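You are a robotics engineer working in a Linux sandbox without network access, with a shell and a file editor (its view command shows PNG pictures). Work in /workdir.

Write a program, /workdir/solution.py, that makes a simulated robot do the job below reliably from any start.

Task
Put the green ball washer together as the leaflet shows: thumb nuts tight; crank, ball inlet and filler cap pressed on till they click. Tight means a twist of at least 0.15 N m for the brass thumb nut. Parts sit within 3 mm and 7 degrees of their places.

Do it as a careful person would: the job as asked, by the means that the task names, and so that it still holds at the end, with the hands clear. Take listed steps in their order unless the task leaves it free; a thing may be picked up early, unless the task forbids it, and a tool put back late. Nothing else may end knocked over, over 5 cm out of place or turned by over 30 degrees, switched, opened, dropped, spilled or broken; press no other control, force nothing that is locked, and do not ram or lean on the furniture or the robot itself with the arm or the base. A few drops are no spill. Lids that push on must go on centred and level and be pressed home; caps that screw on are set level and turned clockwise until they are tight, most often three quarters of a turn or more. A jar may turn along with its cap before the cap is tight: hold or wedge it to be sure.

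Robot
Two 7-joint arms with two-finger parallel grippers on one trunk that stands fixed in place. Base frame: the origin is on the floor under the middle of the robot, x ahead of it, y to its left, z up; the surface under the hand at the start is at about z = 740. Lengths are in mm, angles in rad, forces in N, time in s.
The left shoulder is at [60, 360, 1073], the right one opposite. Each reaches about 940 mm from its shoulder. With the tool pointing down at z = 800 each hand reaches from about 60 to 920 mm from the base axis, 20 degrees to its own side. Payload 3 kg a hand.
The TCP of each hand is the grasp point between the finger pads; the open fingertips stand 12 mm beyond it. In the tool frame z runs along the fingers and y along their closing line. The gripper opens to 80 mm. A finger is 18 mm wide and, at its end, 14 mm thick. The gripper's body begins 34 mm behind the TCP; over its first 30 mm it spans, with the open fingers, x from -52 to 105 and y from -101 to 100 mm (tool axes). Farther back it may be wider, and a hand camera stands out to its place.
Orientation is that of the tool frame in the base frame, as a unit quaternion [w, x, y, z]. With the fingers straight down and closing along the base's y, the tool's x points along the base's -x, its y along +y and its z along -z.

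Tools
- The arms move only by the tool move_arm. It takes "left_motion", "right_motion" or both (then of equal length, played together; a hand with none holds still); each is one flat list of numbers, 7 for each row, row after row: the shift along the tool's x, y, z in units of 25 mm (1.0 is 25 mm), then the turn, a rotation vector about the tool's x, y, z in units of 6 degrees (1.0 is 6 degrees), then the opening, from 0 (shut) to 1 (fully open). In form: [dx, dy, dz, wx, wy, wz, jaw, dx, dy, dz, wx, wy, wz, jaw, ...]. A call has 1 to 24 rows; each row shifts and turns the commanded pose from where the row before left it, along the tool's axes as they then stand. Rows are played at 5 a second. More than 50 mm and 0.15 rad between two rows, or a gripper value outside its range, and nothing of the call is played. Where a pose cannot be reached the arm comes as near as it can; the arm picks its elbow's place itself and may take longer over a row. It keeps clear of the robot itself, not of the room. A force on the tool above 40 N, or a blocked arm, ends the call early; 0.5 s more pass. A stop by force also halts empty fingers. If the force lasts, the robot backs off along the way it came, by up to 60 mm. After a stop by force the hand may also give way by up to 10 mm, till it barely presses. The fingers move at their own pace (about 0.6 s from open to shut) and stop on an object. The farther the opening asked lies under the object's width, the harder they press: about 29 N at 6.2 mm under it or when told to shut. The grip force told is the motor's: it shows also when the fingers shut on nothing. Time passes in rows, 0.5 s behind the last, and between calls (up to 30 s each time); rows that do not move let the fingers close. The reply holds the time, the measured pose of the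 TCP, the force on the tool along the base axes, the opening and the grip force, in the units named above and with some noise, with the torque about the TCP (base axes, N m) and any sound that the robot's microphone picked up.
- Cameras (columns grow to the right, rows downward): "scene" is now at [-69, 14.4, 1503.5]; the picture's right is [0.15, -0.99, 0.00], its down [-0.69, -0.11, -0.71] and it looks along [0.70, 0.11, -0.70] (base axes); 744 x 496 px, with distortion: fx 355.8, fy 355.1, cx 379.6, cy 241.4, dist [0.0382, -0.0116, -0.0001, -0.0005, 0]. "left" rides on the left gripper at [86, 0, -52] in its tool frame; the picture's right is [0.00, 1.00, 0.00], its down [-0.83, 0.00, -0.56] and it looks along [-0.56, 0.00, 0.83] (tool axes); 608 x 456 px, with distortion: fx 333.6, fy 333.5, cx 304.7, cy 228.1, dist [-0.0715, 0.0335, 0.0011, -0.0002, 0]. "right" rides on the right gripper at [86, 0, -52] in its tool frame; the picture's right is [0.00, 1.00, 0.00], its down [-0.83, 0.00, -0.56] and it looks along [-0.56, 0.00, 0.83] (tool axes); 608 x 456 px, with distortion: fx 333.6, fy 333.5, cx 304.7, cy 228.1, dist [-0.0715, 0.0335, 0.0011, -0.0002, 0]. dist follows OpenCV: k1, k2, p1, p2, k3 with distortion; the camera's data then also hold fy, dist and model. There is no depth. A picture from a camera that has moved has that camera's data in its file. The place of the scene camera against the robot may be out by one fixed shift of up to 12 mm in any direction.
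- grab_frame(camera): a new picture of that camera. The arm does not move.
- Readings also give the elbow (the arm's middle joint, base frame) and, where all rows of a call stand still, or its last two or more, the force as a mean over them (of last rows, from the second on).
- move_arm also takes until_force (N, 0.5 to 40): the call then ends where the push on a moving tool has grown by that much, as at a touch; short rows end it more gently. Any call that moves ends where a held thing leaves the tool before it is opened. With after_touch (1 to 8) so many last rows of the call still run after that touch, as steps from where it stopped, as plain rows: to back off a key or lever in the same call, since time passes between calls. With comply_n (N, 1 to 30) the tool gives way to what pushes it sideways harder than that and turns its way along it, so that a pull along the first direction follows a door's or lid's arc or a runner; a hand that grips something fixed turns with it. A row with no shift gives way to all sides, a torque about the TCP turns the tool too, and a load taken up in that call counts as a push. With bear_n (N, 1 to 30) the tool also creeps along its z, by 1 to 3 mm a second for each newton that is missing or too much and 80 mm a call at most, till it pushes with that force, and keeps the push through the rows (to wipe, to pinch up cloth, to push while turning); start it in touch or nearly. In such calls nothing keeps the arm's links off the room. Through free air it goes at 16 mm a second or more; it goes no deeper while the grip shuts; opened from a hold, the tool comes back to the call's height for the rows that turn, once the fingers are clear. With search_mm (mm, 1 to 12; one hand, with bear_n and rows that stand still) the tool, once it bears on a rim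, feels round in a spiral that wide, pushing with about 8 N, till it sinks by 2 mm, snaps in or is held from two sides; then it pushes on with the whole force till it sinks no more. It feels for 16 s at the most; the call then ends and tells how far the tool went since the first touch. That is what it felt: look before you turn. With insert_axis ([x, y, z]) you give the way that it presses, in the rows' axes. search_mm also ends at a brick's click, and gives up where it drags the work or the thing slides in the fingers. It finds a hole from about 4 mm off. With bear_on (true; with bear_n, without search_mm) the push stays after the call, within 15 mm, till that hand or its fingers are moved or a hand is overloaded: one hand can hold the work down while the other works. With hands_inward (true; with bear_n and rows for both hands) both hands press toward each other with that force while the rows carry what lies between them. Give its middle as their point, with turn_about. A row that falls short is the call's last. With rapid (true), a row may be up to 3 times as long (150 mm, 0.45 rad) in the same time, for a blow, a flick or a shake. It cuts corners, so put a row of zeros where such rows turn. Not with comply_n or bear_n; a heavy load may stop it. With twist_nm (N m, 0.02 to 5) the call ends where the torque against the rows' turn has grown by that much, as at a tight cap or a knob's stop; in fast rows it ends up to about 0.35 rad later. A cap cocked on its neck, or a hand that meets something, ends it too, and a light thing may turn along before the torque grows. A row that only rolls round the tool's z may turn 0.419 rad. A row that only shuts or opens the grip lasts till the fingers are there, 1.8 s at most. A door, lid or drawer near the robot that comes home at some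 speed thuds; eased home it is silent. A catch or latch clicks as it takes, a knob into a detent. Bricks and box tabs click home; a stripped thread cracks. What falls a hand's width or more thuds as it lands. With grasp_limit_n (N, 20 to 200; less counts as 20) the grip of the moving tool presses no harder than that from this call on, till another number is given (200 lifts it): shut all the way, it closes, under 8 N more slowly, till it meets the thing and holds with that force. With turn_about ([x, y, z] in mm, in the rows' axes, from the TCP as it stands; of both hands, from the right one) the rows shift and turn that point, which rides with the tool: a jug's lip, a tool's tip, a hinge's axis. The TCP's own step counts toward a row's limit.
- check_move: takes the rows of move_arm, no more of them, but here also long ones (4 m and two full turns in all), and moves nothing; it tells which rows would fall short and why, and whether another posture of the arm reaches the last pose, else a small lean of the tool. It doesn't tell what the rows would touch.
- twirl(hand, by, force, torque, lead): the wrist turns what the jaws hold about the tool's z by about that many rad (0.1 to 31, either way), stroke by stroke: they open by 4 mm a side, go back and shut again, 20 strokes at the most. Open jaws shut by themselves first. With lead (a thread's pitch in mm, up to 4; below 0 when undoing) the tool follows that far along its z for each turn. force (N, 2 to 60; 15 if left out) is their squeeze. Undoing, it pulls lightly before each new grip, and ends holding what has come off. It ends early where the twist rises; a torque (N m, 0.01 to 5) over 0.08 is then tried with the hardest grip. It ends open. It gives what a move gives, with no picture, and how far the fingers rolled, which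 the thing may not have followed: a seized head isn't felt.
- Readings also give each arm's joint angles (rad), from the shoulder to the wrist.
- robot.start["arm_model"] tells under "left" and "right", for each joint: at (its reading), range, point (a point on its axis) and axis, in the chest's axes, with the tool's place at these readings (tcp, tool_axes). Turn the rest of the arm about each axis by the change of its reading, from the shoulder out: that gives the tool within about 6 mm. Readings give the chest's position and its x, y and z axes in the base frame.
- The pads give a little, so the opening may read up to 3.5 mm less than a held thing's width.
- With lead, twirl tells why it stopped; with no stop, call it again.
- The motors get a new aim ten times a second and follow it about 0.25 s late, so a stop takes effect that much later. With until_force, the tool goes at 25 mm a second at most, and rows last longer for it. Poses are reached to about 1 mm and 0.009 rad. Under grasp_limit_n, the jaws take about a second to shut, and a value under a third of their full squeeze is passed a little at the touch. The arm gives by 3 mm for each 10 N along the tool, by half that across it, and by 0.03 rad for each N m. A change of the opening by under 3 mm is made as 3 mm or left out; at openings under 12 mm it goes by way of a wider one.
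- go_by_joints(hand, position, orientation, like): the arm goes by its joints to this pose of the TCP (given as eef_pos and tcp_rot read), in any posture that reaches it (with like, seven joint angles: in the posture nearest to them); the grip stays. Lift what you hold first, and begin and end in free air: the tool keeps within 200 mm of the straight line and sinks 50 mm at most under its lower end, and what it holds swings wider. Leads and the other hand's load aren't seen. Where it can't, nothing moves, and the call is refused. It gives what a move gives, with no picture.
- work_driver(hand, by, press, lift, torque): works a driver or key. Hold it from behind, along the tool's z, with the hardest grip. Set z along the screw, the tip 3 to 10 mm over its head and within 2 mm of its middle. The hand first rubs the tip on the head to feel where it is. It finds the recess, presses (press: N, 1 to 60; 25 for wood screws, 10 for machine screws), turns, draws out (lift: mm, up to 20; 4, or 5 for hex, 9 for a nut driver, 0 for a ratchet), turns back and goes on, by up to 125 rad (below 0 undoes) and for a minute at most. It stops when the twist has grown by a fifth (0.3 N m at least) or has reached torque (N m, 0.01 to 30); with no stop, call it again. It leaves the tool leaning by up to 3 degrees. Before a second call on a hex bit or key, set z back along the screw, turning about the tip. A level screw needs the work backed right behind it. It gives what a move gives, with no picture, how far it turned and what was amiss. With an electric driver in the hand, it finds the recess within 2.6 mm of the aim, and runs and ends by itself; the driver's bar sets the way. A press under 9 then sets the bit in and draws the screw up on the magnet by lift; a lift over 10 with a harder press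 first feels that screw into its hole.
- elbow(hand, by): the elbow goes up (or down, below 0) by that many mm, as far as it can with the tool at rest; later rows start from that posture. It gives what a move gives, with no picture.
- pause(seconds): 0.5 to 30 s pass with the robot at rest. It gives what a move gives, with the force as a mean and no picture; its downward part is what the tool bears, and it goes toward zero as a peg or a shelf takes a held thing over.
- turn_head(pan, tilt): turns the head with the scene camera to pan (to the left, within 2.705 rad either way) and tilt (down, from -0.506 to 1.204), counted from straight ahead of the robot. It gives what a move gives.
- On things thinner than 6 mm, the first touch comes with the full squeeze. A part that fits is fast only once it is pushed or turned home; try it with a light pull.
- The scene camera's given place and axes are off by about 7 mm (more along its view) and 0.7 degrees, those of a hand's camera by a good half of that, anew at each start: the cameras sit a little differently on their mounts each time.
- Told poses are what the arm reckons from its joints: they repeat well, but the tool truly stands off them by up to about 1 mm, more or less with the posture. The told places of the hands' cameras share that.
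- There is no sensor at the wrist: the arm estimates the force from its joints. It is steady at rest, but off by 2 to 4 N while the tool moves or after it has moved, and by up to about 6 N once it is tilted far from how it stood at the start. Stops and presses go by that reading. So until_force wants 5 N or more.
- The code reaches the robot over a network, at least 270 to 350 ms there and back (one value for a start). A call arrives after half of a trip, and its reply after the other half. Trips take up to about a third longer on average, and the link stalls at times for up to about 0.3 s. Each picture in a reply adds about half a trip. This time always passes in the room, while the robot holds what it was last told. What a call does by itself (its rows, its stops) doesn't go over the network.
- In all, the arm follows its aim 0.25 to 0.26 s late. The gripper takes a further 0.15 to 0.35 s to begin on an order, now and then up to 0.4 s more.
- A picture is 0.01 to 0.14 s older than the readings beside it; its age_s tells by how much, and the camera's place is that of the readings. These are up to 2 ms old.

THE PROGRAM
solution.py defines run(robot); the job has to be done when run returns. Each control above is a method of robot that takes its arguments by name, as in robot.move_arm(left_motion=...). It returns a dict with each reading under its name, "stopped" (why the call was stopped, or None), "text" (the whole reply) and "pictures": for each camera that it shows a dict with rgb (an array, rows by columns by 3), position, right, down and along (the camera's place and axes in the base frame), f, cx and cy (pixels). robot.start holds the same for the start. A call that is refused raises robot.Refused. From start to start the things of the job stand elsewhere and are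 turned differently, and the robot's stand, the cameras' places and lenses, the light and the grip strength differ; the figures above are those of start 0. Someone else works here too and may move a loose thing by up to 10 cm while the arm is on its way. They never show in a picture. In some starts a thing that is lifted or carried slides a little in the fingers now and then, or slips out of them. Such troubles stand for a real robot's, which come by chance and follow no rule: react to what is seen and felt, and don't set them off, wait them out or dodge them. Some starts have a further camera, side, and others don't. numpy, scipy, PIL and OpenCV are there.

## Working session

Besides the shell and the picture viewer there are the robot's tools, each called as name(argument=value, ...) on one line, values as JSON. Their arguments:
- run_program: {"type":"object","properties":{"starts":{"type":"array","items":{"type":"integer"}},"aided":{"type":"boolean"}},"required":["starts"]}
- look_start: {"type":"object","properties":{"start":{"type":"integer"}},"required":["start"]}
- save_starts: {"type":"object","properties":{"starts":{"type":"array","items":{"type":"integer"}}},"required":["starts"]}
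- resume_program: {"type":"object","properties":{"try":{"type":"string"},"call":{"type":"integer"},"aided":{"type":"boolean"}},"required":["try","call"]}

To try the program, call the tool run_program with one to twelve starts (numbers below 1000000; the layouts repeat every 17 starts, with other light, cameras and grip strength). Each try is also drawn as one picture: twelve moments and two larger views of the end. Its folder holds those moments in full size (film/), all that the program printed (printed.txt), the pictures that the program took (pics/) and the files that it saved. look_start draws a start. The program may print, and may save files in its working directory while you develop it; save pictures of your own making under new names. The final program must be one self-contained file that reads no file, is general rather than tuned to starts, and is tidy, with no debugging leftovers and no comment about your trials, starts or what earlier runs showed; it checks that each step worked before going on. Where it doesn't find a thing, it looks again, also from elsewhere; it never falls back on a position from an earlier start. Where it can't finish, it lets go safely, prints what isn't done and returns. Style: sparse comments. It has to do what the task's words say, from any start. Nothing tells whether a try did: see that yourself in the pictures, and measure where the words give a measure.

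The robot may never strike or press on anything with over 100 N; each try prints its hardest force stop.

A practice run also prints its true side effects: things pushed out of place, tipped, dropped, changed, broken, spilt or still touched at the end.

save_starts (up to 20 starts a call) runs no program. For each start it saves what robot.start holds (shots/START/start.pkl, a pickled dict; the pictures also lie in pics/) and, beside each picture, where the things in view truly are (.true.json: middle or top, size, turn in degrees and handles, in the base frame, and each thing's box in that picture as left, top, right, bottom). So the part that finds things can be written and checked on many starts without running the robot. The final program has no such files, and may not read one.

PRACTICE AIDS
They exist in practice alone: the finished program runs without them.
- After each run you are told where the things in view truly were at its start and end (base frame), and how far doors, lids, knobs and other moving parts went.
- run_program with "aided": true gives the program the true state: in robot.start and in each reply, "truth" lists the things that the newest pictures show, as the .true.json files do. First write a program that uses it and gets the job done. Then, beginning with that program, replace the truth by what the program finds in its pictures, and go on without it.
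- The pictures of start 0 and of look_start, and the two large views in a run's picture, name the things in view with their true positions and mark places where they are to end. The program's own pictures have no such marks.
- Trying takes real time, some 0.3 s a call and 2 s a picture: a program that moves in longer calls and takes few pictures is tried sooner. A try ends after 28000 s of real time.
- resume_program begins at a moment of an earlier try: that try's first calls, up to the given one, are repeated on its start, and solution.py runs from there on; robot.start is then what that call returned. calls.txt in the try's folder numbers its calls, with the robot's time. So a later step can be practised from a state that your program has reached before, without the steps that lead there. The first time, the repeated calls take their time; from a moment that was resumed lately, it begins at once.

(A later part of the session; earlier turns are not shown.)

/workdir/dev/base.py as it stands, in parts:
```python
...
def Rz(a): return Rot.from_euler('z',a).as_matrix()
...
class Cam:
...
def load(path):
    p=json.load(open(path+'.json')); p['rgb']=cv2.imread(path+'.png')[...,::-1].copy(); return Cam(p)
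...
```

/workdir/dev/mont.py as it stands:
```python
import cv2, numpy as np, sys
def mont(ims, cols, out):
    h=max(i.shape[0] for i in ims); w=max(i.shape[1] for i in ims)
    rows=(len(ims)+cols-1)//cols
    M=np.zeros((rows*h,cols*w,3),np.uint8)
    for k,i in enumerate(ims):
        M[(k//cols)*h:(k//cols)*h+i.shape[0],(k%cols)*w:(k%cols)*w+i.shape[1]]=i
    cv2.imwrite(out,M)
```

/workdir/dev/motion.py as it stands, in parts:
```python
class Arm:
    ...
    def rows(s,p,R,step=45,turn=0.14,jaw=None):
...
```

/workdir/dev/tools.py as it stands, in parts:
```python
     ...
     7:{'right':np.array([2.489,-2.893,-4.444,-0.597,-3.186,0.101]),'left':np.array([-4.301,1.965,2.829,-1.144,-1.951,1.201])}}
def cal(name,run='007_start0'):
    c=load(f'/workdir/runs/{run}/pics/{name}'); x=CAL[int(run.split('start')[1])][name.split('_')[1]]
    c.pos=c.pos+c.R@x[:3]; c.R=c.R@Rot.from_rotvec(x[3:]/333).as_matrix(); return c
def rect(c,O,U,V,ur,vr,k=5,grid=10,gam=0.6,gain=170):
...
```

View /workdir/v/a.png

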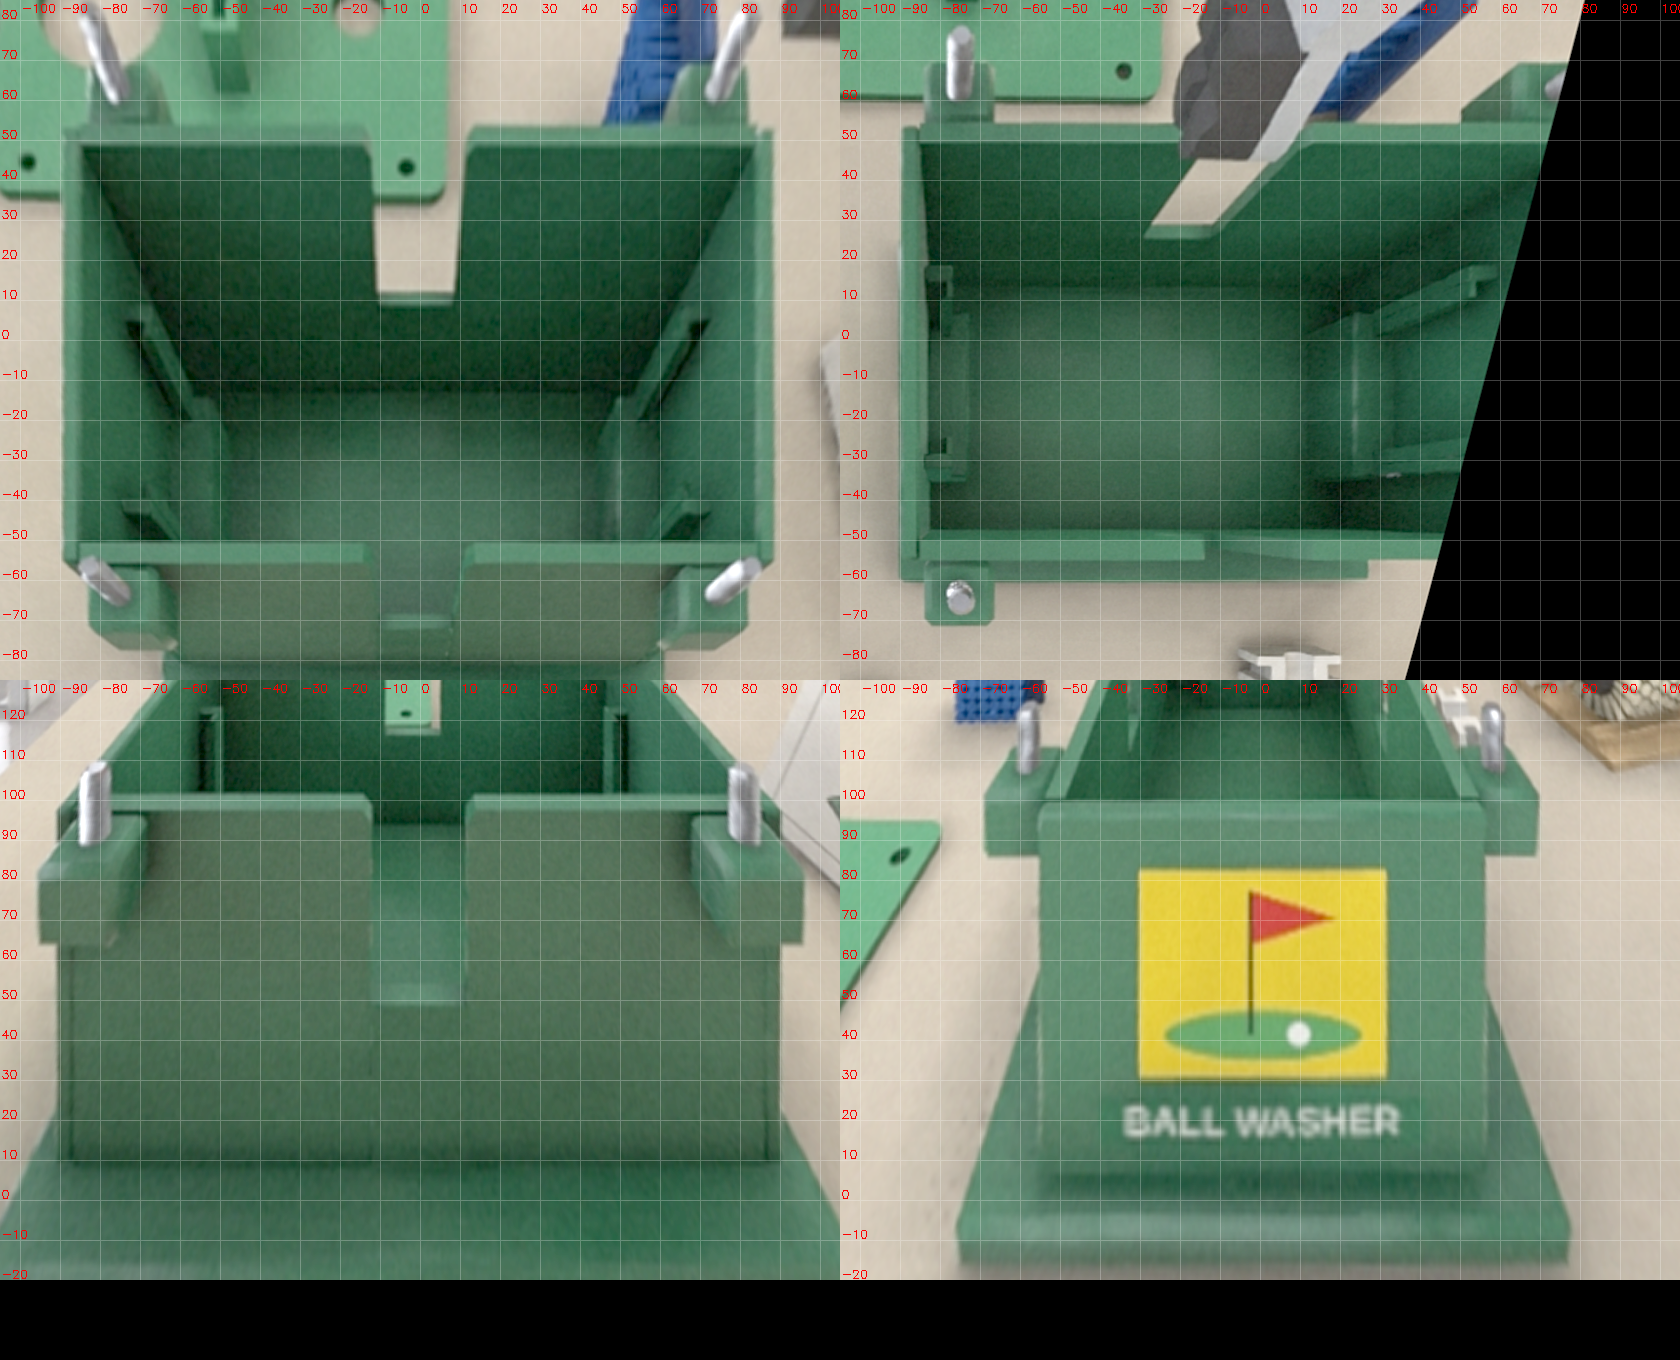

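```bash
cd /workdir; python3 - <<'E'
import sys; sys.path.insert(0,'dev')
from base import *
np.set_printoptions(suppress=True,precision=4,linewidth=200)
for s in range(17):
    st=pickle.load(open(f'shots/{s}/start.pkl','rb'))
    o=[]
    for h in ('left','right'):
        p=st['pictures'][h]; m=st['arm_model'][h]; c=Cam(p)
        R=np.array(m['tool_axes']).T
        o+=[(R.T@(c.pos-np.array(st[h+'_eef_pos']))).round(1),R.T@c.R[:,2],p['f']]
    print(s,*o,p['rgb'].shape,p['dist'],st['pictures']['scene']['f'],list(st['pictures']))
E
python3 - <<'E'
import sys; sys.path.insert(0,'/workdir/dev')
from tools import *
X,Y,Z=np.eye(3)
def fr(p,yaw): R=Rz(np.radians(yaw)); return np.array(p,float),R[:,0],R[:,1]
ims=[]
O,U,V=fr([603,-77,740],4)
ims+=[rect(cal('055_right'),O+16*Z,U,V,(-25,25),(-20,20),12,5),rect(cal('047_right'),O-7*V,U,Z,(-25,25),(-10,30),12,5)]
O,U,V=fr([662,-227,740],24)
ims+=[rect(cal('086_right'),O+31*Z,U,V,(-25,25),(-20,20),12,5),rect(cal('063_right'),O-7*V,U,Z,(-25,25),(-5,35),12,5)]
O,U,V=fr([642,-143,740],-14)
ims+=[rect(cal('071_right'),O+10*Z,U,V,(-40,40),(-32,32),7.5,5),rect(cal('101_right'),O+27*V,U,Z,(-40,40),(-10,50),7.5,5)]
O,U,V=fr([805,-166,740],13)
ims+=[rect(cal('090_right'),O+32*Z,-V,U,(-80,0),(-32,32),7.5,5),rect(cal('090_right'),O+32*Z,-V,U,(0,80),(-32,32),7.5,5)]
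O,U,V=fr([563,-158,740],0)
ims+=[rect(cal('067_right'),O+12*Z,U,V,(-25,25),(-20,20),12,5)]
mont(ims,3,'/workdir/v/a.png')
E
```

```text
0 [ 87.3  -0.6 -51.6] [-0.5619  0.0003  0.8272] 333.6 [ 86.2  -0.1 -51.6] [-0.5619  0.0001  0.8272] 333.6 (456, 608, 3) [-0.0715  0.0335  0.0011 -0.0002  0.    ] 355.8 ['scene', 'right', 'left']
1 [ 85.6  -0.  -52. ] [-0.5616  0.0002  0.8274] 333.6 [ 86.7   0.2 -51.5] [-0.5616  0.0003  0.8274] 333.6 (456, 608, 3) [-0.0715  0.0335  0.0011 -0.0002  0.    ] 283.3 ['scene', 'right', 'left']
2 [ 85.4   0.1 -51.5] [-0.5623  0.002   0.8269] 333.6 [ 86.3   0.3 -51.3] [-0.5621  0.0019  0.8271] 333.6 (456, 608, 3) [-0.0715  0.0335  0.0011 -0.0002  0.    ] 321.2 ['scene', 'right', 'left']
3 [ 87.2   1.1 -51.9] [-0.5615  0.0009  0.8275] 333.6 [ 86.2  -0.2 -51.2] [-0.5615  0.0013  0.8275] 333.6 (456, 608, 3) [-0.0715  0.0335  0.0011 -0.0002  0.    ] 377.3 ['scene', 'right', 'left']
4 [ 87.4   0.  -51.9] [-0.5632  0.0011  0.8263] 333.6 [ 86.5  -0.3 -51.2] [-0.5632  0.001   0.8263] 333.6 (456, 608, 3) [-0.0715  0.0335  0.0011 -0.0002  0.    ] 361.9 ['scene', 'right', 'left']
5 [ 85.9   0.6 -51.6] [-0.5622  0.0006  0.827 ] 333.6 [ 86.5   0.3 -51.7] [-0.5624  0.0004  0.8269] 333.6 (456, 608, 3) [-0.0715  0.0335  0.0011 -0.0002  0.    ] 298.1 ['scene', 'right', 'left']
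6 [ 85.7  -0.2 -51.9] [-0.5629  0.0013  0.8265] 333.6 [ 86.2   0.1 -51.3] [-0.5629  0.0013  0.8266] 333.6 (456, 608, 3) [-0.0715  0.0335  0.0011 -0.0002  0.    ] 279.2 ['scene', 'right', 'left']
7 [ 86.2   0.9 -52.1] [-0.5619 -0.0004  0.8272] 333.6 [ 86.5  -0.3 -51.6] [-0.562  -0.0009  0.8271] 333.6 (456, 608, 3) [-0.0715  0.0335  0.0011 -0.0002  0.    ] 368.4 ['scene', 'right', 'left']
8 [ 85.4  -0.4 -51.9] [-0.5616 -0.0012  0.8274] 333.6 [ 86.4   0.2 -51.5] [-0.5618 -0.0015  0.8273] 333.6 (456, 608, 3) [-0.0715  0.0335  0.0011 -0.0002  0.    ] 305.0 ['scene', 'right', 'left']
9 [ 85.3   0.1 -51.9] [-0.5614 -0.0004  0.8275] 333.6 [ 86.7   0.1 -51.5] [-0.5614 -0.0006  0.8275] 333.6 (456, 608, 3) [-0.0715  0.0335  0.0011 -0.0002  0.    ] 319.9 ['scene', 'right', 'left']
10 [ 85.8  -0.8 -51.7] [-0.5619  0.0007  0.8272] 333.6 [ 86.    0.3 -51.5] [-0.562   0.0006  0.8271] 333.6 (456, 608, 3) [-0.0715  0.0335  0.0011 -0.0002  0.    ] 346.4 ['scene', 'right', 'left']
11 [ 87.3  -0.4 -52. ] [-0.5619 -0.002   0.8272] 333.6 [ 86.5  -0.4 -51.7] [-0.5618 -0.0018  0.8273] 333.6 (456, 608, 3) [-0.0715  0.0335  0.0011 -0.0002  0.    ] 299.8 ['scene', 'right', 'left']
12 [ 85.6   1.  -51.7] [-0.5623  0.0014  0.8269] 333.6 [ 86.8   0.  -51.1] [-0.562   0.0014  0.8271] 333.6 (456, 608, 3) [-0.0715  0.0335  0.0011 -0.0002  0.    ] 377.8 ['scene', 'right', 'left']
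13 [ 86.6   0.8 -51.6] [-0.5633  0.0002  0.8263] 333.6 [ 86.6  -0.  -51.4] [-0.5631  0.0002  0.8264] 333.6 (456, 608, 3) [-0.0715  0.0335  0.0011 -0.0002  0.    ] 386.5 ['scene', 'right', 'left']
14 [ 85.9  -1.  -51.8] [-0.5628  0.0007  0.8266] 333.6 [ 86.2   0.2 -51.6] [-0.563   0.0004  0.8265] 333.6 (456, 608, 3) [-0.0715  0.0335  0.0011 -0.0002  0.    ] 301.7 ['scene', 'right', 'left']
15 [ 87.6   0.9 -51.9] [-0.5613 -0.0013  0.8276] 333.6 [ 86.9  -0.2 -51.3] [-0.5611 -0.0012  0.8278] 333.6 (456, 608, 3) [-0.0715  0.0335  0.0011 -0.0002  0.    ] 331.2 ['scene', 'right', 'left']
16 [ 85.5   0.4 -52. ] [-0.5617  0.0002  0.8273] 333.6 [ 86.2   0.  -51.6] [-0.5616  0.0004  0.8274] 333.6 (456, 608, 3) [-0.0715  0.0335  0.0011 -0.0002  0.    ] 286.9 ['scene', 'right', 'left']
```

View /workdir/v/a.png

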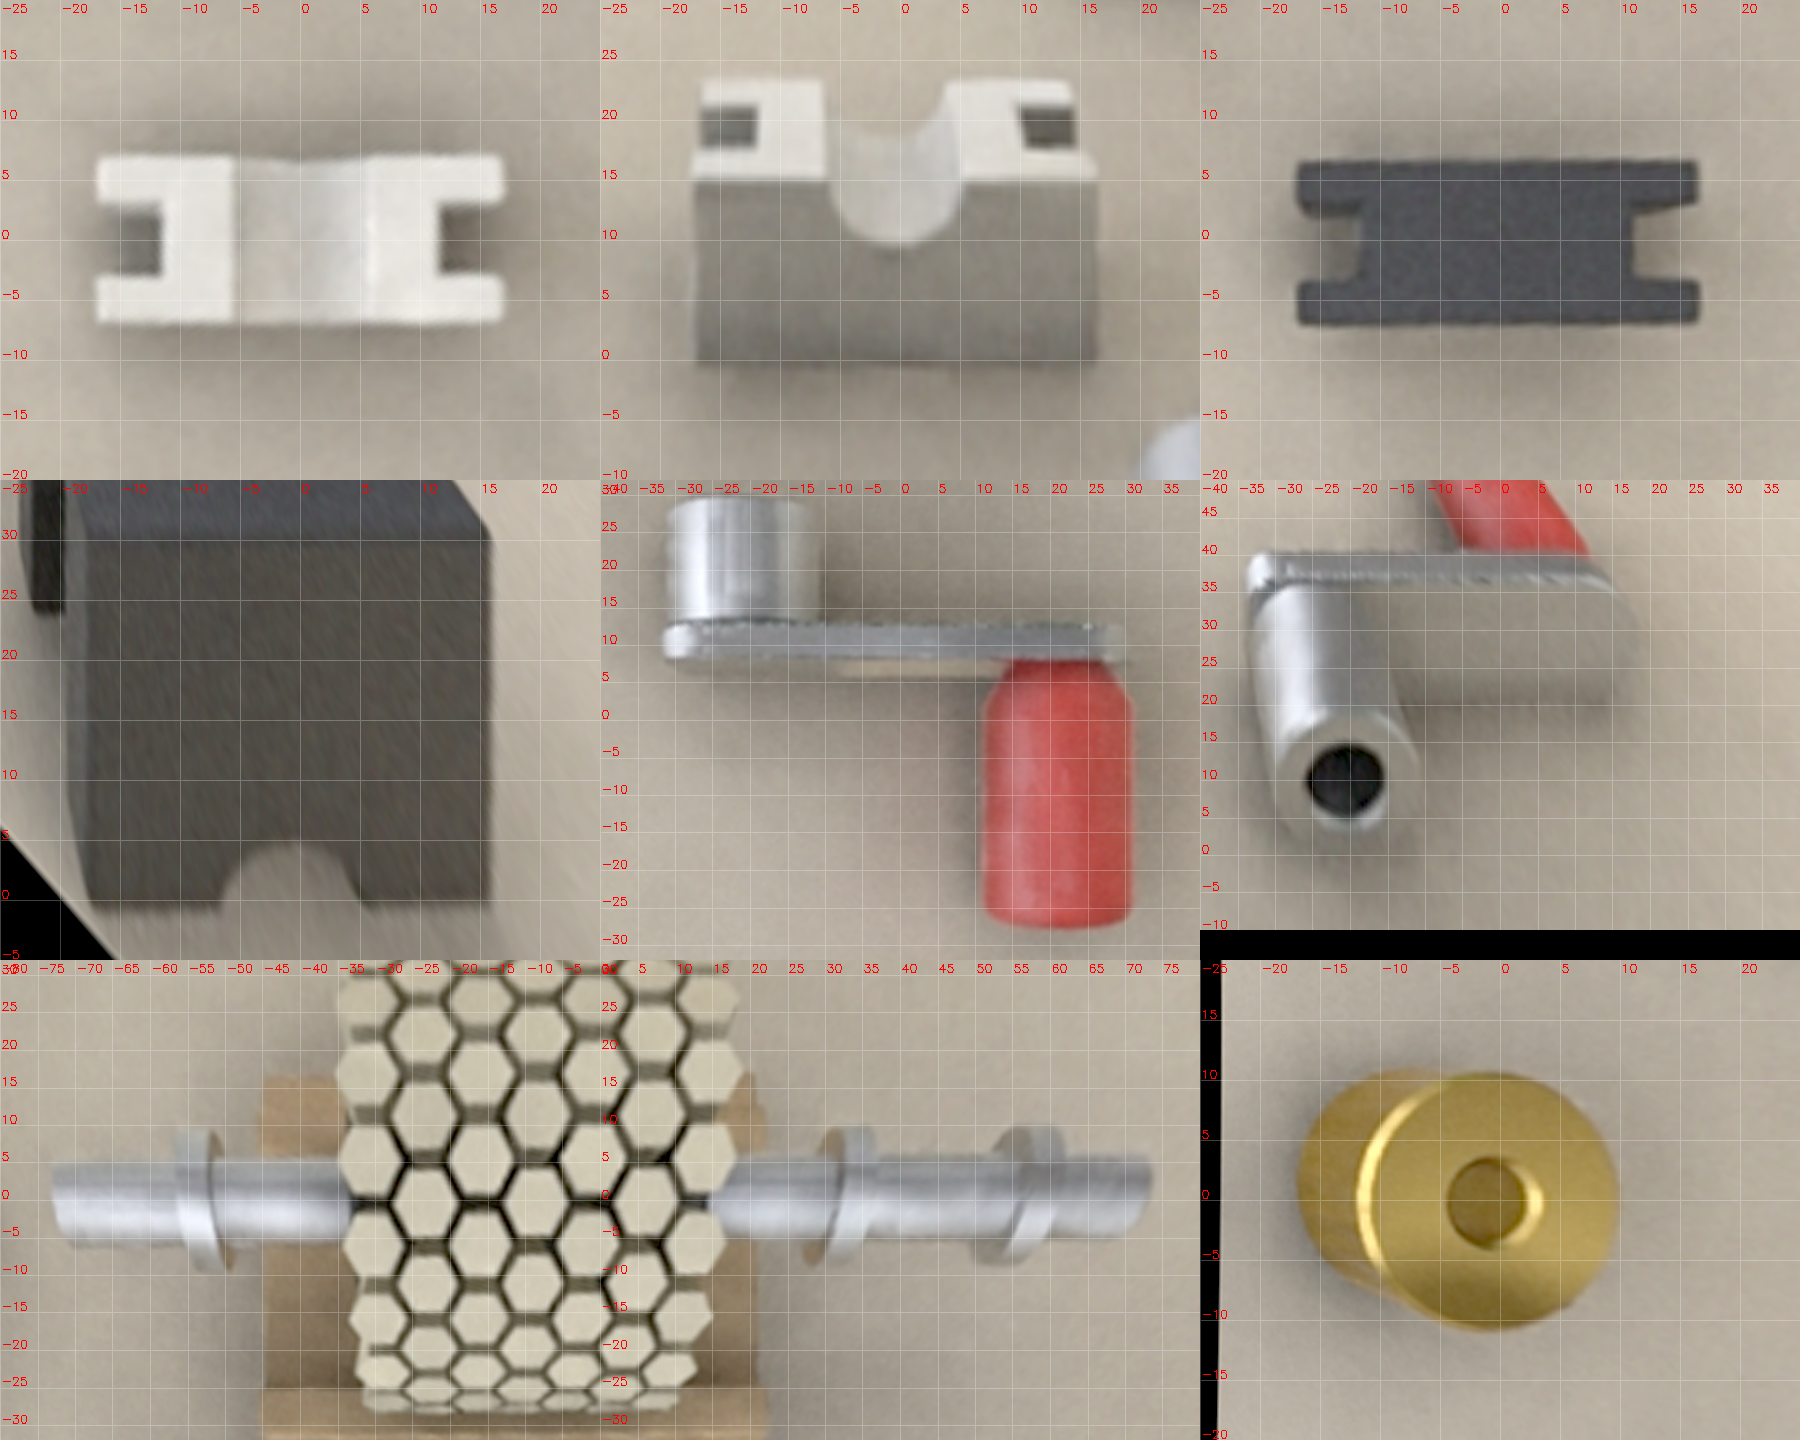

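```bash
mkdir -p /workdir/src; cd /workdir; cat > src/a_geom.py <<'E'
"""Assembles the green ball washer with two arms and their hand cameras."""
import cv2
import numpy as np
from scipy.spatial.transform import Rotation

X, Y, Z = np.eye(3)
inv = np.linalg.inv
rad = np.radians


# ---------------------------------------------------------------- poses

def unit(v):
    return v / np.maximum(np.linalg.norm(v, axis=-1, keepdims=True), 1e-9)


def shift(x=0.0, y=0.0, z=0.0):
    T = np.eye(4)
    T[:3, 3] = x, y, z
    return T


def turn(vector):
    T = np.eye(4)
    T[:3, :3] = cv2.Rodrigues(np.asarray(vector, float))[0]
    return T


def rx(deg):
    return turn(X * rad(deg))


def ry(deg):
    return turn(Y * rad(deg))


def rz(deg):
    return turn(Z * rad(deg))


def twist(v):
    """A small motion: three shifts in mm, then a rotation vector in degrees."""
    return shift(*v[:3]) @ turn(rad(v[3:6]))


def rotvec(T):
    return Rotation.from_matrix(T[:3, :3]).as_rotvec()


def angle(A, B):
    return np.degrees(np.linalg.norm(rotvec(inv(A) @ B)))


def apply(T, points):
    return points @ T[:3, :3].T + T[:3, 3]


def placed(T, position):
    T = T.copy()
    T[:3, 3] = position
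    return T


def between(A, B, part):
    return placed(A @ turn(rotvec(inv(A) @ B) * part), A[:3, 3] + (B[:3, 3] - A[:3, 3]) * part)


def heading(T):
    return np.degrees(np.arctan2(T[1, 0] - T[0, 1], T[0, 0] + T[1, 1]))


DOWN = ry(180)
ALONG_X = np.array([[0, 0, 1, 0], [1, 0, 0, 0], [0, 1, 0, 0], [0, 0, 0, 1.0]])
ALONG_Y = np.array([[1, 0, 0, 0], [0, 0, 1, 0], [0, 1, 0, 0], [0, 0, 0, 1.0]])


# ---------------------------------------------------------------- solids

def arc(x, y, radius, start=0.0, stop=360.0, count=24, closed=False):
    a = rad(np.linspace(start, stop, count, endpoint=closed))
    return np.c_[x + radius * np.cos(a), y + radius * np.sin(a)]


class Solid:
    """A union of convex prisms, with points sampled on its edges and its skin."""

    def __init__(self, step=2.0, bevel=0.3):
        self.step, self.bevel = step, bevel
        self.hulls, self.bounds, self.lines, self.patches = [], [], [], []

    def add_edge(self, T, a, b, n1, n2, radius, kind=0):
        count = max(1, round(np.linalg.norm(b - a) / self.step))
        points = apply(T, a + np.outer((np.arange(count) + 0.5) / count, b - a))
        rest = np.r_[(np.array([unit(b - a), n1, n2]) @ T[:3, :3].T).ravel(), radius, kind]
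        self.lines.append(np.c_[points, np.tile(rest, (count, 1))])

    def prism(self, outline, low, high, colour, T=np.eye(4), bevel=None, edges=True):
        bevel = self.bevel if bevel is None else bevel
        a = np.c_[np.array(outline, float), np.zeros(len(outline))]
        if np.cross(a, np.roll(a, -1, 0))[:, 2].sum() < 0:
            a = a[::-1]
        b = np.roll(a, -1, 0)
        out = unit(np.cross(b - a, Z))
        normals = np.r_[out, [Z, -Z]] @ T[:3, :3].T
        offsets = np.r_[(out * a).sum(1), high, -low] + normals @ T[:3, 3]
        self.hulls.append((normals, offsets))
        self.bounds.append(apply(T, np.r_[a + low * Z, a + high * Z]))
        levels = np.linspace(low, high, max(2, round((high - low) / self.step)) * 2 + 1)[1::2]
        for i in range(len(a)):
            count = max(1, round(np.linalg.norm(b[i] - a[i]) / self.step))
            row = a[i] + np.outer((np.arange(count) + 0.5) / count, b[i] - a[i])
            self.add_skin(T, (row[:, None] + levels[:, None] * Z).reshape(-1, 3), out[i], colour)
            if edges:
                self.add_edge(T, a[i] + high * Z, b[i] + high * Z, out[i], Z, bevel)
                self.add_edge(T, a[i] + low * Z, b[i] + low * Z, out[i], -Z, bevel)
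                smooth = out[i] @ out[i - 1] > 0.9
                self.add_edge(T, a[i] + low * Z, a[i] + high * Z, out[i - 1], out[i], bevel, kind=smooth)
        axes = [np.linspace(p, q, max(1, round((q - p) / self.step)) * 2 + 1)[1::2]
                for p, q in zip(a.min(0), a.max(0))]
        grid = np.stack(np.meshgrid(*axes), -1).reshape(-1, 3)
        grid = grid[(grid @ out.T < (out * a).sum(1)).all(1)]
        self.add_skin(T, grid + high * Z, Z, colour)
        self.add_skin(T, grid + low * Z, -Z, colour)

    def add_skin(self, T, points, normal, colour):
        self.patches.append(np.c_[apply(T, points), np.tile(np.r_[T[:3, :3] @ normal, colour], (len(points), 1))])

    def box(self, x0, x1, y0, y1, z0, z1, colour, **how):
        self.prism([(x0, y0), (x1, y0), (x1, y1), (x0, y1)], z0, z1, colour, **how)

    def rod(self, x, y, radius, low, high, colour, **how):
        self.prism(arc(x, y, radius * 1.003, count=28), low, high, colour, **how)

    def tube(self, inner, outer, low, high, colour):
        a, b = arc(0, 0, inner * 1.002, count=32), arc(0, 0, outer * 1.002, count=32)
        for i in range(32):
            self.prism([a[i], b[i], b[i - 1], a[i - 1]], low, high, colour, edges=False)
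            for ring, sign in ((a, -1), (b, 1)):
                p, q, r = np.c_[ring[[i - 2, i - 1, i]], np.zeros(3)]
                before, out = sign * unit(p + q), sign * unit(q + r)
                self.add_edge(np.eye(4), q + high * Z, r + high * Z, out, Z, self.bevel)
                self.add_edge(np.eye(4), q + low * Z, r + low * Z, out, -Z, self.bevel)
                if sign > 0:
                    self.add_edge(np.eye(4), q + low * Z, q + high * Z, before, out, self.bevel, kind=1)

    def mark(self, outline, level, T=np.eye(4), side=1):
        """An outline on a flat face: the rim of a hole or the border of a print."""
        a = np.c_[np.array(outline, float), np.full(len(outline), level)]
        for p, q in zip(a, np.roll(a, -1, 0)):
            self.add_edge(T, p, q, side * Z, side * Z, 0.0, kind=2)

    def depth(self, points):
        """About how far points lie outside the solid; negative inside."""
        return np.maximum.reduceat(points @ self.normals.T - self.offsets, self.first, axis=1).min(1)

    def finish(self):
        self.normals = np.concatenate([h[0] for h in self.hulls]).astype(np.float32)
        self.offsets = np.concatenate([h[1] for h in self.hulls]).astype(np.float32)
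        self.first = np.cumsum([0] + [len(h[1]) for h in self.hulls[:-1]])
        self.corners = np.concatenate(self.bounds)
        self.middle = (self.corners.min(0) + self.corners.max(0)) / 2
        self.radius = np.linalg.norm(self.corners - self.middle, axis=1).max()
        e = np.concatenate(self.lines)
        p, n1, n2 = e[:, :3], e[:, 6:9], e[:, 9:12]
        across = 0.04 * unit(n1 - n2) + 0.004 * (n1 + n2)
        over, one, two = (self.depth(p + d) < 0 for d in (0.02 * (n1 + n2), across * 2, -across * 2))
        side1 = self.depth(p + 0.02 * n1 - 0.1 * unit(n2 - n1 * (n1 * n2).sum(1, keepdims=True))) < 0
        side2 = self.depth(p + 0.02 * n2 - 0.1 * unit(n1 - n2 * (n1 * n2).sum(1, keepdims=True))) < 0
        self.edges = e[(e[:, 13] == 2) | ~(over | one | two | side1 | side2)]
        skin = np.concatenate(self.patches)
        self.skin = skin[self.depth(skin[:, :3] + 0.1 * skin[:, 3:6]) > 0]
        return self

    def hides(self, eye, points):
        """Which points the solid covers as seen from the eye."""
        near = (self.normals @ eye - self.offsets).astype(np.float32)
        rate = (points - eye).astype(np.float32) @ self.normals.T
        rate[np.abs(rate) < 1e-6] = 1e-6
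        at = -near / rate
        enter = np.maximum.reduceat(np.where(rate < 0, at, 0), self.first, axis=1)
        leave = np.minimum.reduceat(np.where(rate > 0, at, 1), self.first, axis=1)
        return (enter < leave).any(1)

    def seen_edges(self, eye, outline_only=False):
        """Visible edge points, their directions, the way out of the solid, and which lie on an outline."""
        e = self.edges
        f1, f2 = (((eye - e[:, :3]) * e[:, k:k + 3]).sum(1) > 0 for k in (6, 9))
        rim = f1 != f2
        keep = rim if outline_only else rim | (f1 & (e[:, 13] != 1))
        e, rim = e[keep], rim[keep]
        p, along, n1, n2, radius = e[:, :3], e[:, 3:6], e[:, 6:9], e[:, 9:12], e[:, 12:13]
        side = unit(np.cross(along, eye - p))
        out = np.where(rim[:, None], side * np.sign((side * (n1 + n2)).sum(1, keepdims=True)), unit(n1 + n2))
        free = ~self.hides(eye, p + 0.1 * out + 0.3 * unit(eye - p))
        p = p + radius * (out - (n1 + n2) / (1 + (n1 * n2).sum(1, keepdims=True)))
        return p[free], along[free], out[free], rim[free]

    def seen_skin(self, eye, most=400):
        s = self.skin[(unit(eye - self.skin[:, :3]) * self.skin[:, 3:6]).sum(1) > 0.15]
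        s = s[np.linspace(0, len(s) - 1, min(most, len(s))).astype(int)]
        return s[~self.hides(eye, s[:, :3] + 0.2 * s[:, 3:6])]

E
cat > src/b_models.py <<'E'

# ---------------------------------------------------------------- the kit

GREEN, BLUE, YELLOW, RED, BLACK, WHITE, OTHER, WOOD = range(8)


def make_tub(bx=97, by=70, bh=10, wx=89, wy=55, wt=5, et=5, top=99, nw=12, nb=50, ch=2, lx=74, ly=64, lw=8.5, lo=71, l0=79, l1=97,
             sr=3.2, st=116, gy=29, gi=23, gx=77, gt=75, sx=68, sh=34, sw=28, yw=31, y0=30, y1=82, bev=0.6, bb=2, lb=1):
    s = Solid(4.0, bev)
    s.box(-bx, bx, -by, by, 0, bh, GREEN, bevel=bb)
    for a in (1, -1):
        s.box(a * (wx - et), a * wx, -wy, wy, bh, top, GREEN)
        s.box(a * sx, a * (wx - et), -sw, sw, bh, sh, GREEN)
        y = sorted((a * (wy - wt), a * wy))
        s.box(-nw, nw, *y, bh, nb, GREEN)
        for b in (1, -1):
            end = b * (wx - et)
            s.prism([(b * nw, bh), (end, bh), (end, top), (b * (nw + ch), top), (b * nw, top - ch)], *y, GREEN, ALONG_Y)
            s.box(b * lx - lw, b * lx + lw, a * wy, a * lo, l0, l1, GREEN, bevel=lb)
            s.rod(b * lx, a * ly, sr, l1, st, OTHER, bevel=1.0)
            s.box(a * gx, a * (wx - et), b * gi, b * gy, sh, gt, GREEN)
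    s.mark([(-yw, y0), (yw, y0), (yw, y1), (-yw, y1)], -wx - 0.2, ALONG_X, side=-1)
    return s.finish()


def make_bearing(upper, L=17, W=7, H=None, core=11.5, gw=3, r=5.7, bev=0.3):
    H = H or (31 if upper else 16)
    s, colour = Solid(1.5, bev), BLACK if upper else WHITE
    level = (lambda z: z) if upper else (lambda z: H - z)
    groove = arc(0, 0, r, 0, 180, 7, closed=True)
    for (x0, z0), (x1, z1) in zip(groove, groove[1:]):
        s.prism([(x0, level(z0)), (x1, level(z1)), (x1, level(H)), (x0, level(H))], -W, W, colour, ALONG_Y)
    for a in (1, -1):
        s.box(a * r, a * core, -W, W, 0, H, colour)
        for b in (1, -1):
            s.box(a * core, a * L, b * gw, b * W, 0, H, colour)
    return s.finish()


def make_pad(t=4, w=25, H=60, bw=19, b0=1, b1=45, bt=14, bev=0.4):
    s = Solid(2.0, bev)
    s.box(-t / 2, t / 2, -w, w, 0, H, BLUE)
    s.box(-t / 2 - bt, -t / 2, -bw, bw, b0, b1, BLUE, bevel=1.0)
    return s.finish()


def make_roller(y0=-82, y1=61, r=5, cr=8, c1=42, c2=42, c3=65, cw=3, bw=24, br=26, hr=13, bev=0.3):
    s = Solid(2.0, bev)
    s.rod(0, 0, r, y0, y1, OTHER, T=ALONG_Y)
    for y in (c1, -c2, -c3):
        s.rod(0, 0, cr, y - cw / 2, y + cw / 2, OTHER, T=ALONG_Y)
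    s.rod(0, 0, br, -bw, bw, OTHER, T=ALONG_Y, bevel=1.5)
    return s.finish()


def make_crank(r=10, hl=14, pt=5, arm=42, hr=10, L=55, br=5.2, neck=5, pr=10, bev=0.5, hb=2):
    s = Solid(1.5, bev)
    s.rod(0, 0, r, -hl, 0, OTHER, T=ALONG_Y)
    s.prism(np.r_[arc(0, 0, pr, 0, 180, 13, True), arc(0, -arm, pr, 180, 360, 13, True)], -hl - pt, -hl, OTHER, ALONG_Y)
    s.rod(0, -arm, hr, -L, -hl - pt - neck, RED, T=ALONG_Y, bevel=hb)
    s.rod(0, -arm, 7.5, -hl - pt - neck, -hl - pt, RED, T=ALONG_Y, edges=False)
    s.mark(arc(0, 0, br), 0, ALONG_Y)
    return s.finish()


def make_lid(L=91, W=74, t=5, cr=8, hx=74, hy=64, hr=4, ix=-45, ir=25, fx=52, fr=10, r0=-1, r1=13, rw=35, H=25, s0=3.5, s1=8.5, sw=30.5, bev=0.5):
    s = Solid(3.0, bev)
    corners = [arc(a * (L - cr), b * (W - cr), cr, start, start + 90, 5, True)
               for a, b, start in ((1, 1, 0), (-1, 1, 90), (-1, -1, 180), (1, -1, 270))]
    s.prism(np.concatenate(corners), 0, t, GREEN)
    s.box(r0, r1, -rw, rw, t, H, GREEN)
    s.mark([(s0, -sw), (s1, -sw), (s1, sw), (s0, sw)], H)
    s.mark(arc(ix, 0, ir, count=48), t)
    s.mark(arc(fx, 0, fr), t)
    for a in (1, -1):
        for b in (1, -1):
            s.mark(arc(a * hx, b * hy, hr, count=12), t)
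    return s.finish()


def make_nut(r=11, H=12, hr=3.6, bev=0.6):
    s = Solid(1.5, bev)
    s.rod(0, 0, r, 0, H, YELLOW)
    s.mark(arc(0, 0, hr, count=14), H)
    return s.finish()


def make_inlet(r=29, ir=26, H=31, h=6, sr=24.5, si=22, bev=0.5):
    s = Solid(3.0, bev)
    s.tube(ir, r, h, H, YELLOW)
    s.rod(0, 0, sr, 0, h, YELLOW)
    return s.finish()


def make_cap(r=15, H=20, h=8, sr=9.5, bev=0.8):
    s = Solid(1.5, bev)
    s.rod(0, 0, r, h, H, BLUE)
    s.rod(0, 0, sr, 0, h, BLUE)
    return s.finish()


def make_sign(t=4, w=30, H=70, bev=0.4, fy0=0, fy1=-20, f0=46, f1=62, f2=54):
    s = Solid(2.0, bev)
    s.box(-t / 2, t / 2, -w, w, 0, H, WHITE)
    s.mark([(fy0, f0), (fy1, f2), (fy0, f1)], -t / 2 - 0.1, ALONG_X, side=-1)
    return s.finish()

E
cat > src/c_vision.py <<'E'

# ---------------------------------------------------------------- pictures

class View:
    """One picture with its lens and the told pose of its camera."""

    def __init__(self, picture):
        self.rgb = np.asarray(picture['rgb'])[..., :3]
        self.size = np.array(self.rgb.shape[1::-1])
        self.focal = np.array([picture['f'], picture.get('fy', picture['f'])])
        self.centre = np.array([picture['cx'], picture['cy']])
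        self.lens = np.array(picture.get('dist', np.zeros(5)), float)
        u, _, vt = np.linalg.svd(np.array([picture['right'], picture['down'], picture['along']], float).T)
        self.told = shift(*picture['position'])
        self.told[:3, :3] = u @ vt
        self.pose = self.told
        self.blockers = []
        tone = self.rgb.astype(np.float32)
        self.tone = cv2.GaussianBlur(tone * np.float32(120 / np.percentile(tone, 70)), (0, 0), 0.6)

    def project(self, points):
        """Pixels of points given in the camera's axes."""
        n = points[..., :2] / np.maximum(points[..., 2:], 1.0)
        x, y = n[..., 0], n[..., 1]
        k1, k2, p1, p2, k3 = self.lens
        r = np.minimum(x * x + y * y, 3.0)
        skew = np.stack([2 * p1 * x * y + p2 * (r + 2 * x * x), p1 * (r + 2 * y * y) + 2 * p2 * x * y], -1)
        return (n * (1 + r * (k1 + r * (k2 + r * k3)))[..., None] + skew) * self.focal + self.centre

    def rays(self, pixels):
        K = np.array([[self.focal[0], 0, self.centre[0]], [0, self.focal[1], self.centre[1]], [0, 0, 1]])
        n = cv2.undistortPoints(np.asarray(pixels, float).reshape(-1, 1, 2), K, self.lens).reshape(-1, 2)
        return np.c_[n, np.ones(len(n))] @ self.pose[:3, :3].T

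    def on_level(self, pixels, z):
        d = self.rays(pixels)
        return self.pose[:3, 3] + d * (z - self.pose[2, 3]) / np.minimum(d[:, 2:], -1e-3)

    def shows(self, points, margin=3):
        """Which points in the camera's axes lie in the picture with nothing known in front of them."""
        uv = self.project(points)
        ok = (points[:, 2] > 20) & (uv > margin).all(1) & (uv < self.size - 1 - margin).all(1)
        for solid, T in self.blockers:
            if ok.any():
                back = inv(T)
                ok[ok] = ~solid.hides(back[:3, 3], apply(back, points[ok]))
        return ok

    def sample(self, image, pixels):
        uv = np.ascontiguousarray(pixels, np.float32).reshape(len(pixels), -1, 2)
        values = cv2.remap(image, uv, None, cv2.INTER_LINEAR, borderMode=cv2.BORDER_REPLICATE)
        return values.reshape(pixels.shape[:-1] + image.shape[2:])

    def find_edges(self, pixels, normals, reach):
        """Offset along each normal to the likeliest edge in reach, and how clear that edge is."""
        steps = np.arange(-reach - 1.5, reach + 1.6, 0.5)
        line = pixels[:, None] + steps[:, None] * normals[:, None]
        across = normals[:, None, ::-1] * (1.2, -1.2)
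        profile = sum(self.sample(self.tone, line + k * across) for k in (-1, 0, 1)) / 3
        slope = np.linalg.norm(profile[:, 4:] - profile[:, :-4], axis=2) / 2
        left, mid, right = slope[:, :-2], slope[:, 1:-1], slope[:, 2:]
        steps = steps[3:-3]
        score = ((mid >= left) & (mid > right)) * mid / (mid + 12) * np.exp(-(steps / reach) ** 2)
        row, best = np.arange(len(mid)), score.argmax(1)
        left, mid, right = left[row, best], mid[row, best], right[row, best]
        offset = steps[best] + 0.25 * np.clip((right - left) / np.maximum(2 * mid - left - right, 1e-6), -1, 1)
        return offset, (score[row, best] > 0) * mid ** 2 / (mid ** 2 + 36)


def match_edges(view, solid, T, reach, outline_only=False):
    """Pairs the visible edges of a solid, at T in the camera's axes, with edges in the picture."""
    points, along, _, _ = solid.seen_edges(inv(T)[:3, 3], outline_only)
    keep = view.shows(apply(T, points))
    points, along = points[keep], along[keep]
    uv = view.project(apply(T, points))
    direction = view.project(apply(T, points + 0.2 * along)) - uv
    normals = unit(direction)[:, ::-1] * (1, -1)
    if len(points) == 0:
        return points, uv, normals, np.zeros(0)
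    offset, weight = view.find_edges(uv, normals, reach)
    spread = np.minimum(1, np.linalg.norm(direction, axis=1) * solid.step / 0.2 / 2.5)
    return points, uv + offset[:, None] * normals, normals, weight * spread


def fit_edges(sightings, slack, reaches=(6, 4, 2.5, 2), start=None):
    """Fits parameters x so that each (view, solid, pose(x) in the camera's axes) lies on the picture's edges.

    slack is how far each parameter may be from zero. Returns x and, for each sighting,
    the share of its edges that were found in place.
    """
    slack = np.asarray(slack, float)
    x = np.zeros(len(slack)) if start is None else np.array(start, float)
    for reach in reaches:
        matches = [match_edges(view, solid, pose(x), reach) for view, solid, pose in sightings]
        clear = np.concatenate([m[3] for m in matches])

        def misses(x):
            return np.concatenate([((view.project(apply(pose(x), m[0])) - m[1]) * m[2]).sum(1)
                                   for (view, _, pose), m in zip(sightings, matches)])

        miss = misses(x)
        J = np.stack([(misses(x + 0.01 * e) - miss) / 0.01 for e in np.eye(len(x))], 1)
        step = np.zeros(len(x))
        for scale in (0.8, 0.5, 0.3, 0.25, 0.25):
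            w = clear / (1 + ((miss + J @ step) / (scale * reach)) ** 2) ** 2
            step = -np.linalg.solve((J.T * w) @ J + np.diag(slack ** -2), (J.T * w) @ miss + x / slack ** 2)
        x = x + step
    hits = np.split(np.minimum(1, 2 * clear) * (np.abs(miss + J @ step) < 1.0), np.cumsum([len(m[3]) for m in matches])[:-1])
    return x, [h.sum() / (len(h) + 3) for h in hits]

E
cat > dev/dims.py <<'E'
import sys,glob,inspect,time; sys.path.insert(0,'/workdir/dev')
from mont import mont
import json
for f in ('a_geom','b_models','c_vision'): exec(open(f'/workdir/src/{f}.py').read())
from scipy.spatial import cKDTree
np.set_printoptions(suppress=True,precision=2,linewidth=200)
CAL={0:{'right':np.array([-1.013,-0.718,-3.963,-.363,-.247,.222]),'left':np.array([2.135,-0.684,-1.02,-.547,.379,-.057])},
     7:{'right':np.array([2.489,-2.893,-4.444,-.103,-.548,.017]),'left':np.array([-4.301,1.965,2.829,-.197,-.336,.207])}}
def loadv(path,cal=True):
    p=json.load(open(path+'.json')); p['rgb']=cv2.imread(path+'.png')[...,::-1].copy(); v=View(p); v.name=path.split('/')[-1]
    v.hand=v.name.split('_')[1]
    if cal: v.pose=v.told@twist(CAL[int(path.split('_start')[1].split('/')[0])][v.hand])
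    return v
def overlay(v,items,k=3,pad=15,size=None,reach=None):
    pts=[]
    for s,T in items:
        p,_,_,rim=s.seen_edges(inv(T)[:3,3]); q=apply(T,p); ok=v.shows(q); pts.append(v.project(q[ok]))
    uv=np.concatenate(pts)
    if len(uv)==0: return np.zeros((50,50,3),np.uint8)
    lo=uv.min(0)-pad; hi=uv.max(0)+pad
    if size: k=size/(hi-lo).max()
    M=np.array([[-k,0,hi[0]*k],[0,-k,hi[1]*k]])
    im=cv2.warpAffine(np.clip(255*(np.clip(v.tone,0,999)/190)**.7,0,255).astype(np.uint8)[...,::-1],M,tuple(((hi-lo)*k).astype(int)),flags=cv2.INTER_CUBIC)
    for p in uv: cv2.circle(im,tuple(np.round((hi-p)*k*16).astype(int)),14,(0,0,255),-1,cv2.LINE_AA,4)
    cv2.putText(im,getattr(v,'name',''),(3,14),0,.5,(0,255,255),1)
    return im
def fitdims(make,fixed,free,obs,reaches=(4,3,2.5,2,2,1.5),pslack=(0.7,0.7,0.7,.15,.15,.15),args=(),oslack=(3,3,.5,.01,.01,3)):
    """obs: list of (view, object index); fixed: list of object poses"""
    D={k:p.default for k,p in inspect.signature(make).parameters.items() if p.default is not inspect._empty}
    if isinstance(free,dict): D.update(free)
    free=list(free); poses=list(fixed); no=len(poses); xv=np.zeros((len(obs),6)); xo=np.zeros((no,6))
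    for reach in reaches:
        S=make(*args,**D); Ss=[make(*args,**{**D,k:D[k]+0.02}) for k in free]
        nP=len(free)+6*no+6*len(obs); rows=[]; res=[]; W=[]
        for i,(v,o) in enumerate(obs):
            def pose(a,b): return inv(v.pose@twist(a))@poses[o]@twist(b)
            T=pose(xv[i],xo[o]); P,uv,n,w=match_edges(v,S,T,reach)
            if len(P)==0: continue
            f=lambda T,P:((v.project(apply(T,P))-uv)*n).sum(1)
            r=f(T,P); J=np.zeros((len(r),nP))
            for k,S2 in enumerate(Ss):
                P2=S2.seen_edges(inv(T)[:3,3])[0]; d,j=cKDTree(P2).query(P)
                J[:,k]=np.where(d<0.06,(f(T,P2[j])-r)/0.02,0)
            for k in range(6):
                e=np.eye(6)[k]*.01
                J[:,len(free)+6*o+k]=(f(pose(xv[i],xo[o]+e),P)-r)/.01
                J[:,len(free)+6*no+6*i+k]=(f(pose(xv[i]+e,xo[o]),P)-r)/.01
            rows.append(J); res.append(r); W.append(w)
        J=np.concatenate(rows); r=np.concatenate(res); W=np.concatenate(W)
        sl=np.r_[np.full(len(free),1.0),np.tile(oslack,no),np.tile(pslack,len(obs))]; x=np.r_[np.zeros(len(free)),xo.ravel(),xv.ravel()]; st=np.zeros(nP)
        for sc in (.8,.5,.3,.3):
            w=W/(1+((r+J@st)/(sc*reach))**2)**2; H=(J.T*w)@J+np.diag(sl**-2.)
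            st=-np.linalg.solve(H,(J.T*w)@r+x/sl**2)
        for k,name in enumerate(free): D[name]=float(D[name]+st[k])
        for b in ('bev','bb','lb','hb'):
            if b in D: D[b]=max(D[b],0.0)
        xo+=st[len(free):len(free)+6*no].reshape(-1,6); xv+=st[len(free)+6*no:].reshape(-1,6)
    sd=np.sqrt(np.diag(inv(H)))
    print(make.__name__,', '.join(f'{k}={D[k]:.2f}({sd[i]:.2f})' for i,k in enumerate(free)),'med',np.median(np.abs(r)[W>.5]).round(3))
    print(' obj',xo,'view sd',xv.std(0))
    S=make(*args,**D)
    return S,[(v,inv(v.pose@twist(xv[i]))@poses[o]@twist(xo[o])) for i,(v,o) in enumerate(obs)],D
def V(n,run='007_start0'):
    v=loadv(glob.glob(f'/workdir/runs/{run}/pics/{n:03d}_*.png')[0][:-4])
    return v
E
cat > dev/t.py <<'E'
exec(open('/workdir/dev/dims.py').read())
t=time.time(); S=make_tub(); print(time.time()-t,len(S.edges),len(S.offsets),len(S.skin))
obs=[(V(n),0) for n in (5,8,12,16,19,23,27,31,35,39,181,184,188,191,194)]
free='bx by bh wx wy wt et top nw nb lx ly lw lo l0 l1 sr st gy gi gx gt sx sh sw yw y0 y1 bev bb lb'.split()
S,out,D=fitdims(make_tub,[shift(719,49.5,740)],free,obs,reaches=(5,4,3,3,2.5,2,2,1.5))
mont([overlay(v,[(S,T)],size=900) for v,T in [out[i] for i in (1,3,7,8)]],2,'/workdir/v/a.png')
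E
time python3 dev/t.py
```

```text
0.07954597473144531 1290 238 10826
make_tub bx=97.73(0.14), by=71.71(0.12), bh=6.15(0.24), wx=89.68(0.12), wy=55.18(0.08), wt=5.29(0.09), et=4.82(0.10), top=97.07(0.19), nw=12.08(0.06), nb=48.70(0.22), lx=75.09(0.09), ly=63.12(0.08), lw=8.99(0.09), lo=71.98(0.13), l0=81.01(0.28), l1=95.39(0.23), sr=2.18(0.03), st=113.56(0.20), gy=30.00(0.09), gi=20.57(0.11), gx=76.64(0.12), gt=72.91(0.27), sx=70.03(0.16), sh=34.71(0.30), sw=29.68(0.17), yw=30.41(0.11), y0=24.73(0.44), y1=83.24(0.29), bev=0.48(0.17), bb=0.00(0.28), lb=0.65(0.37) med 0.281
 obj [[0.65 0.15 1.82 0.   0.   0.  ]] view sd [0.31 0.32 0.37 0.06 0.03 0.02]
real	0m23.447s
user	0m45.064s
sys	0m1.107s
```

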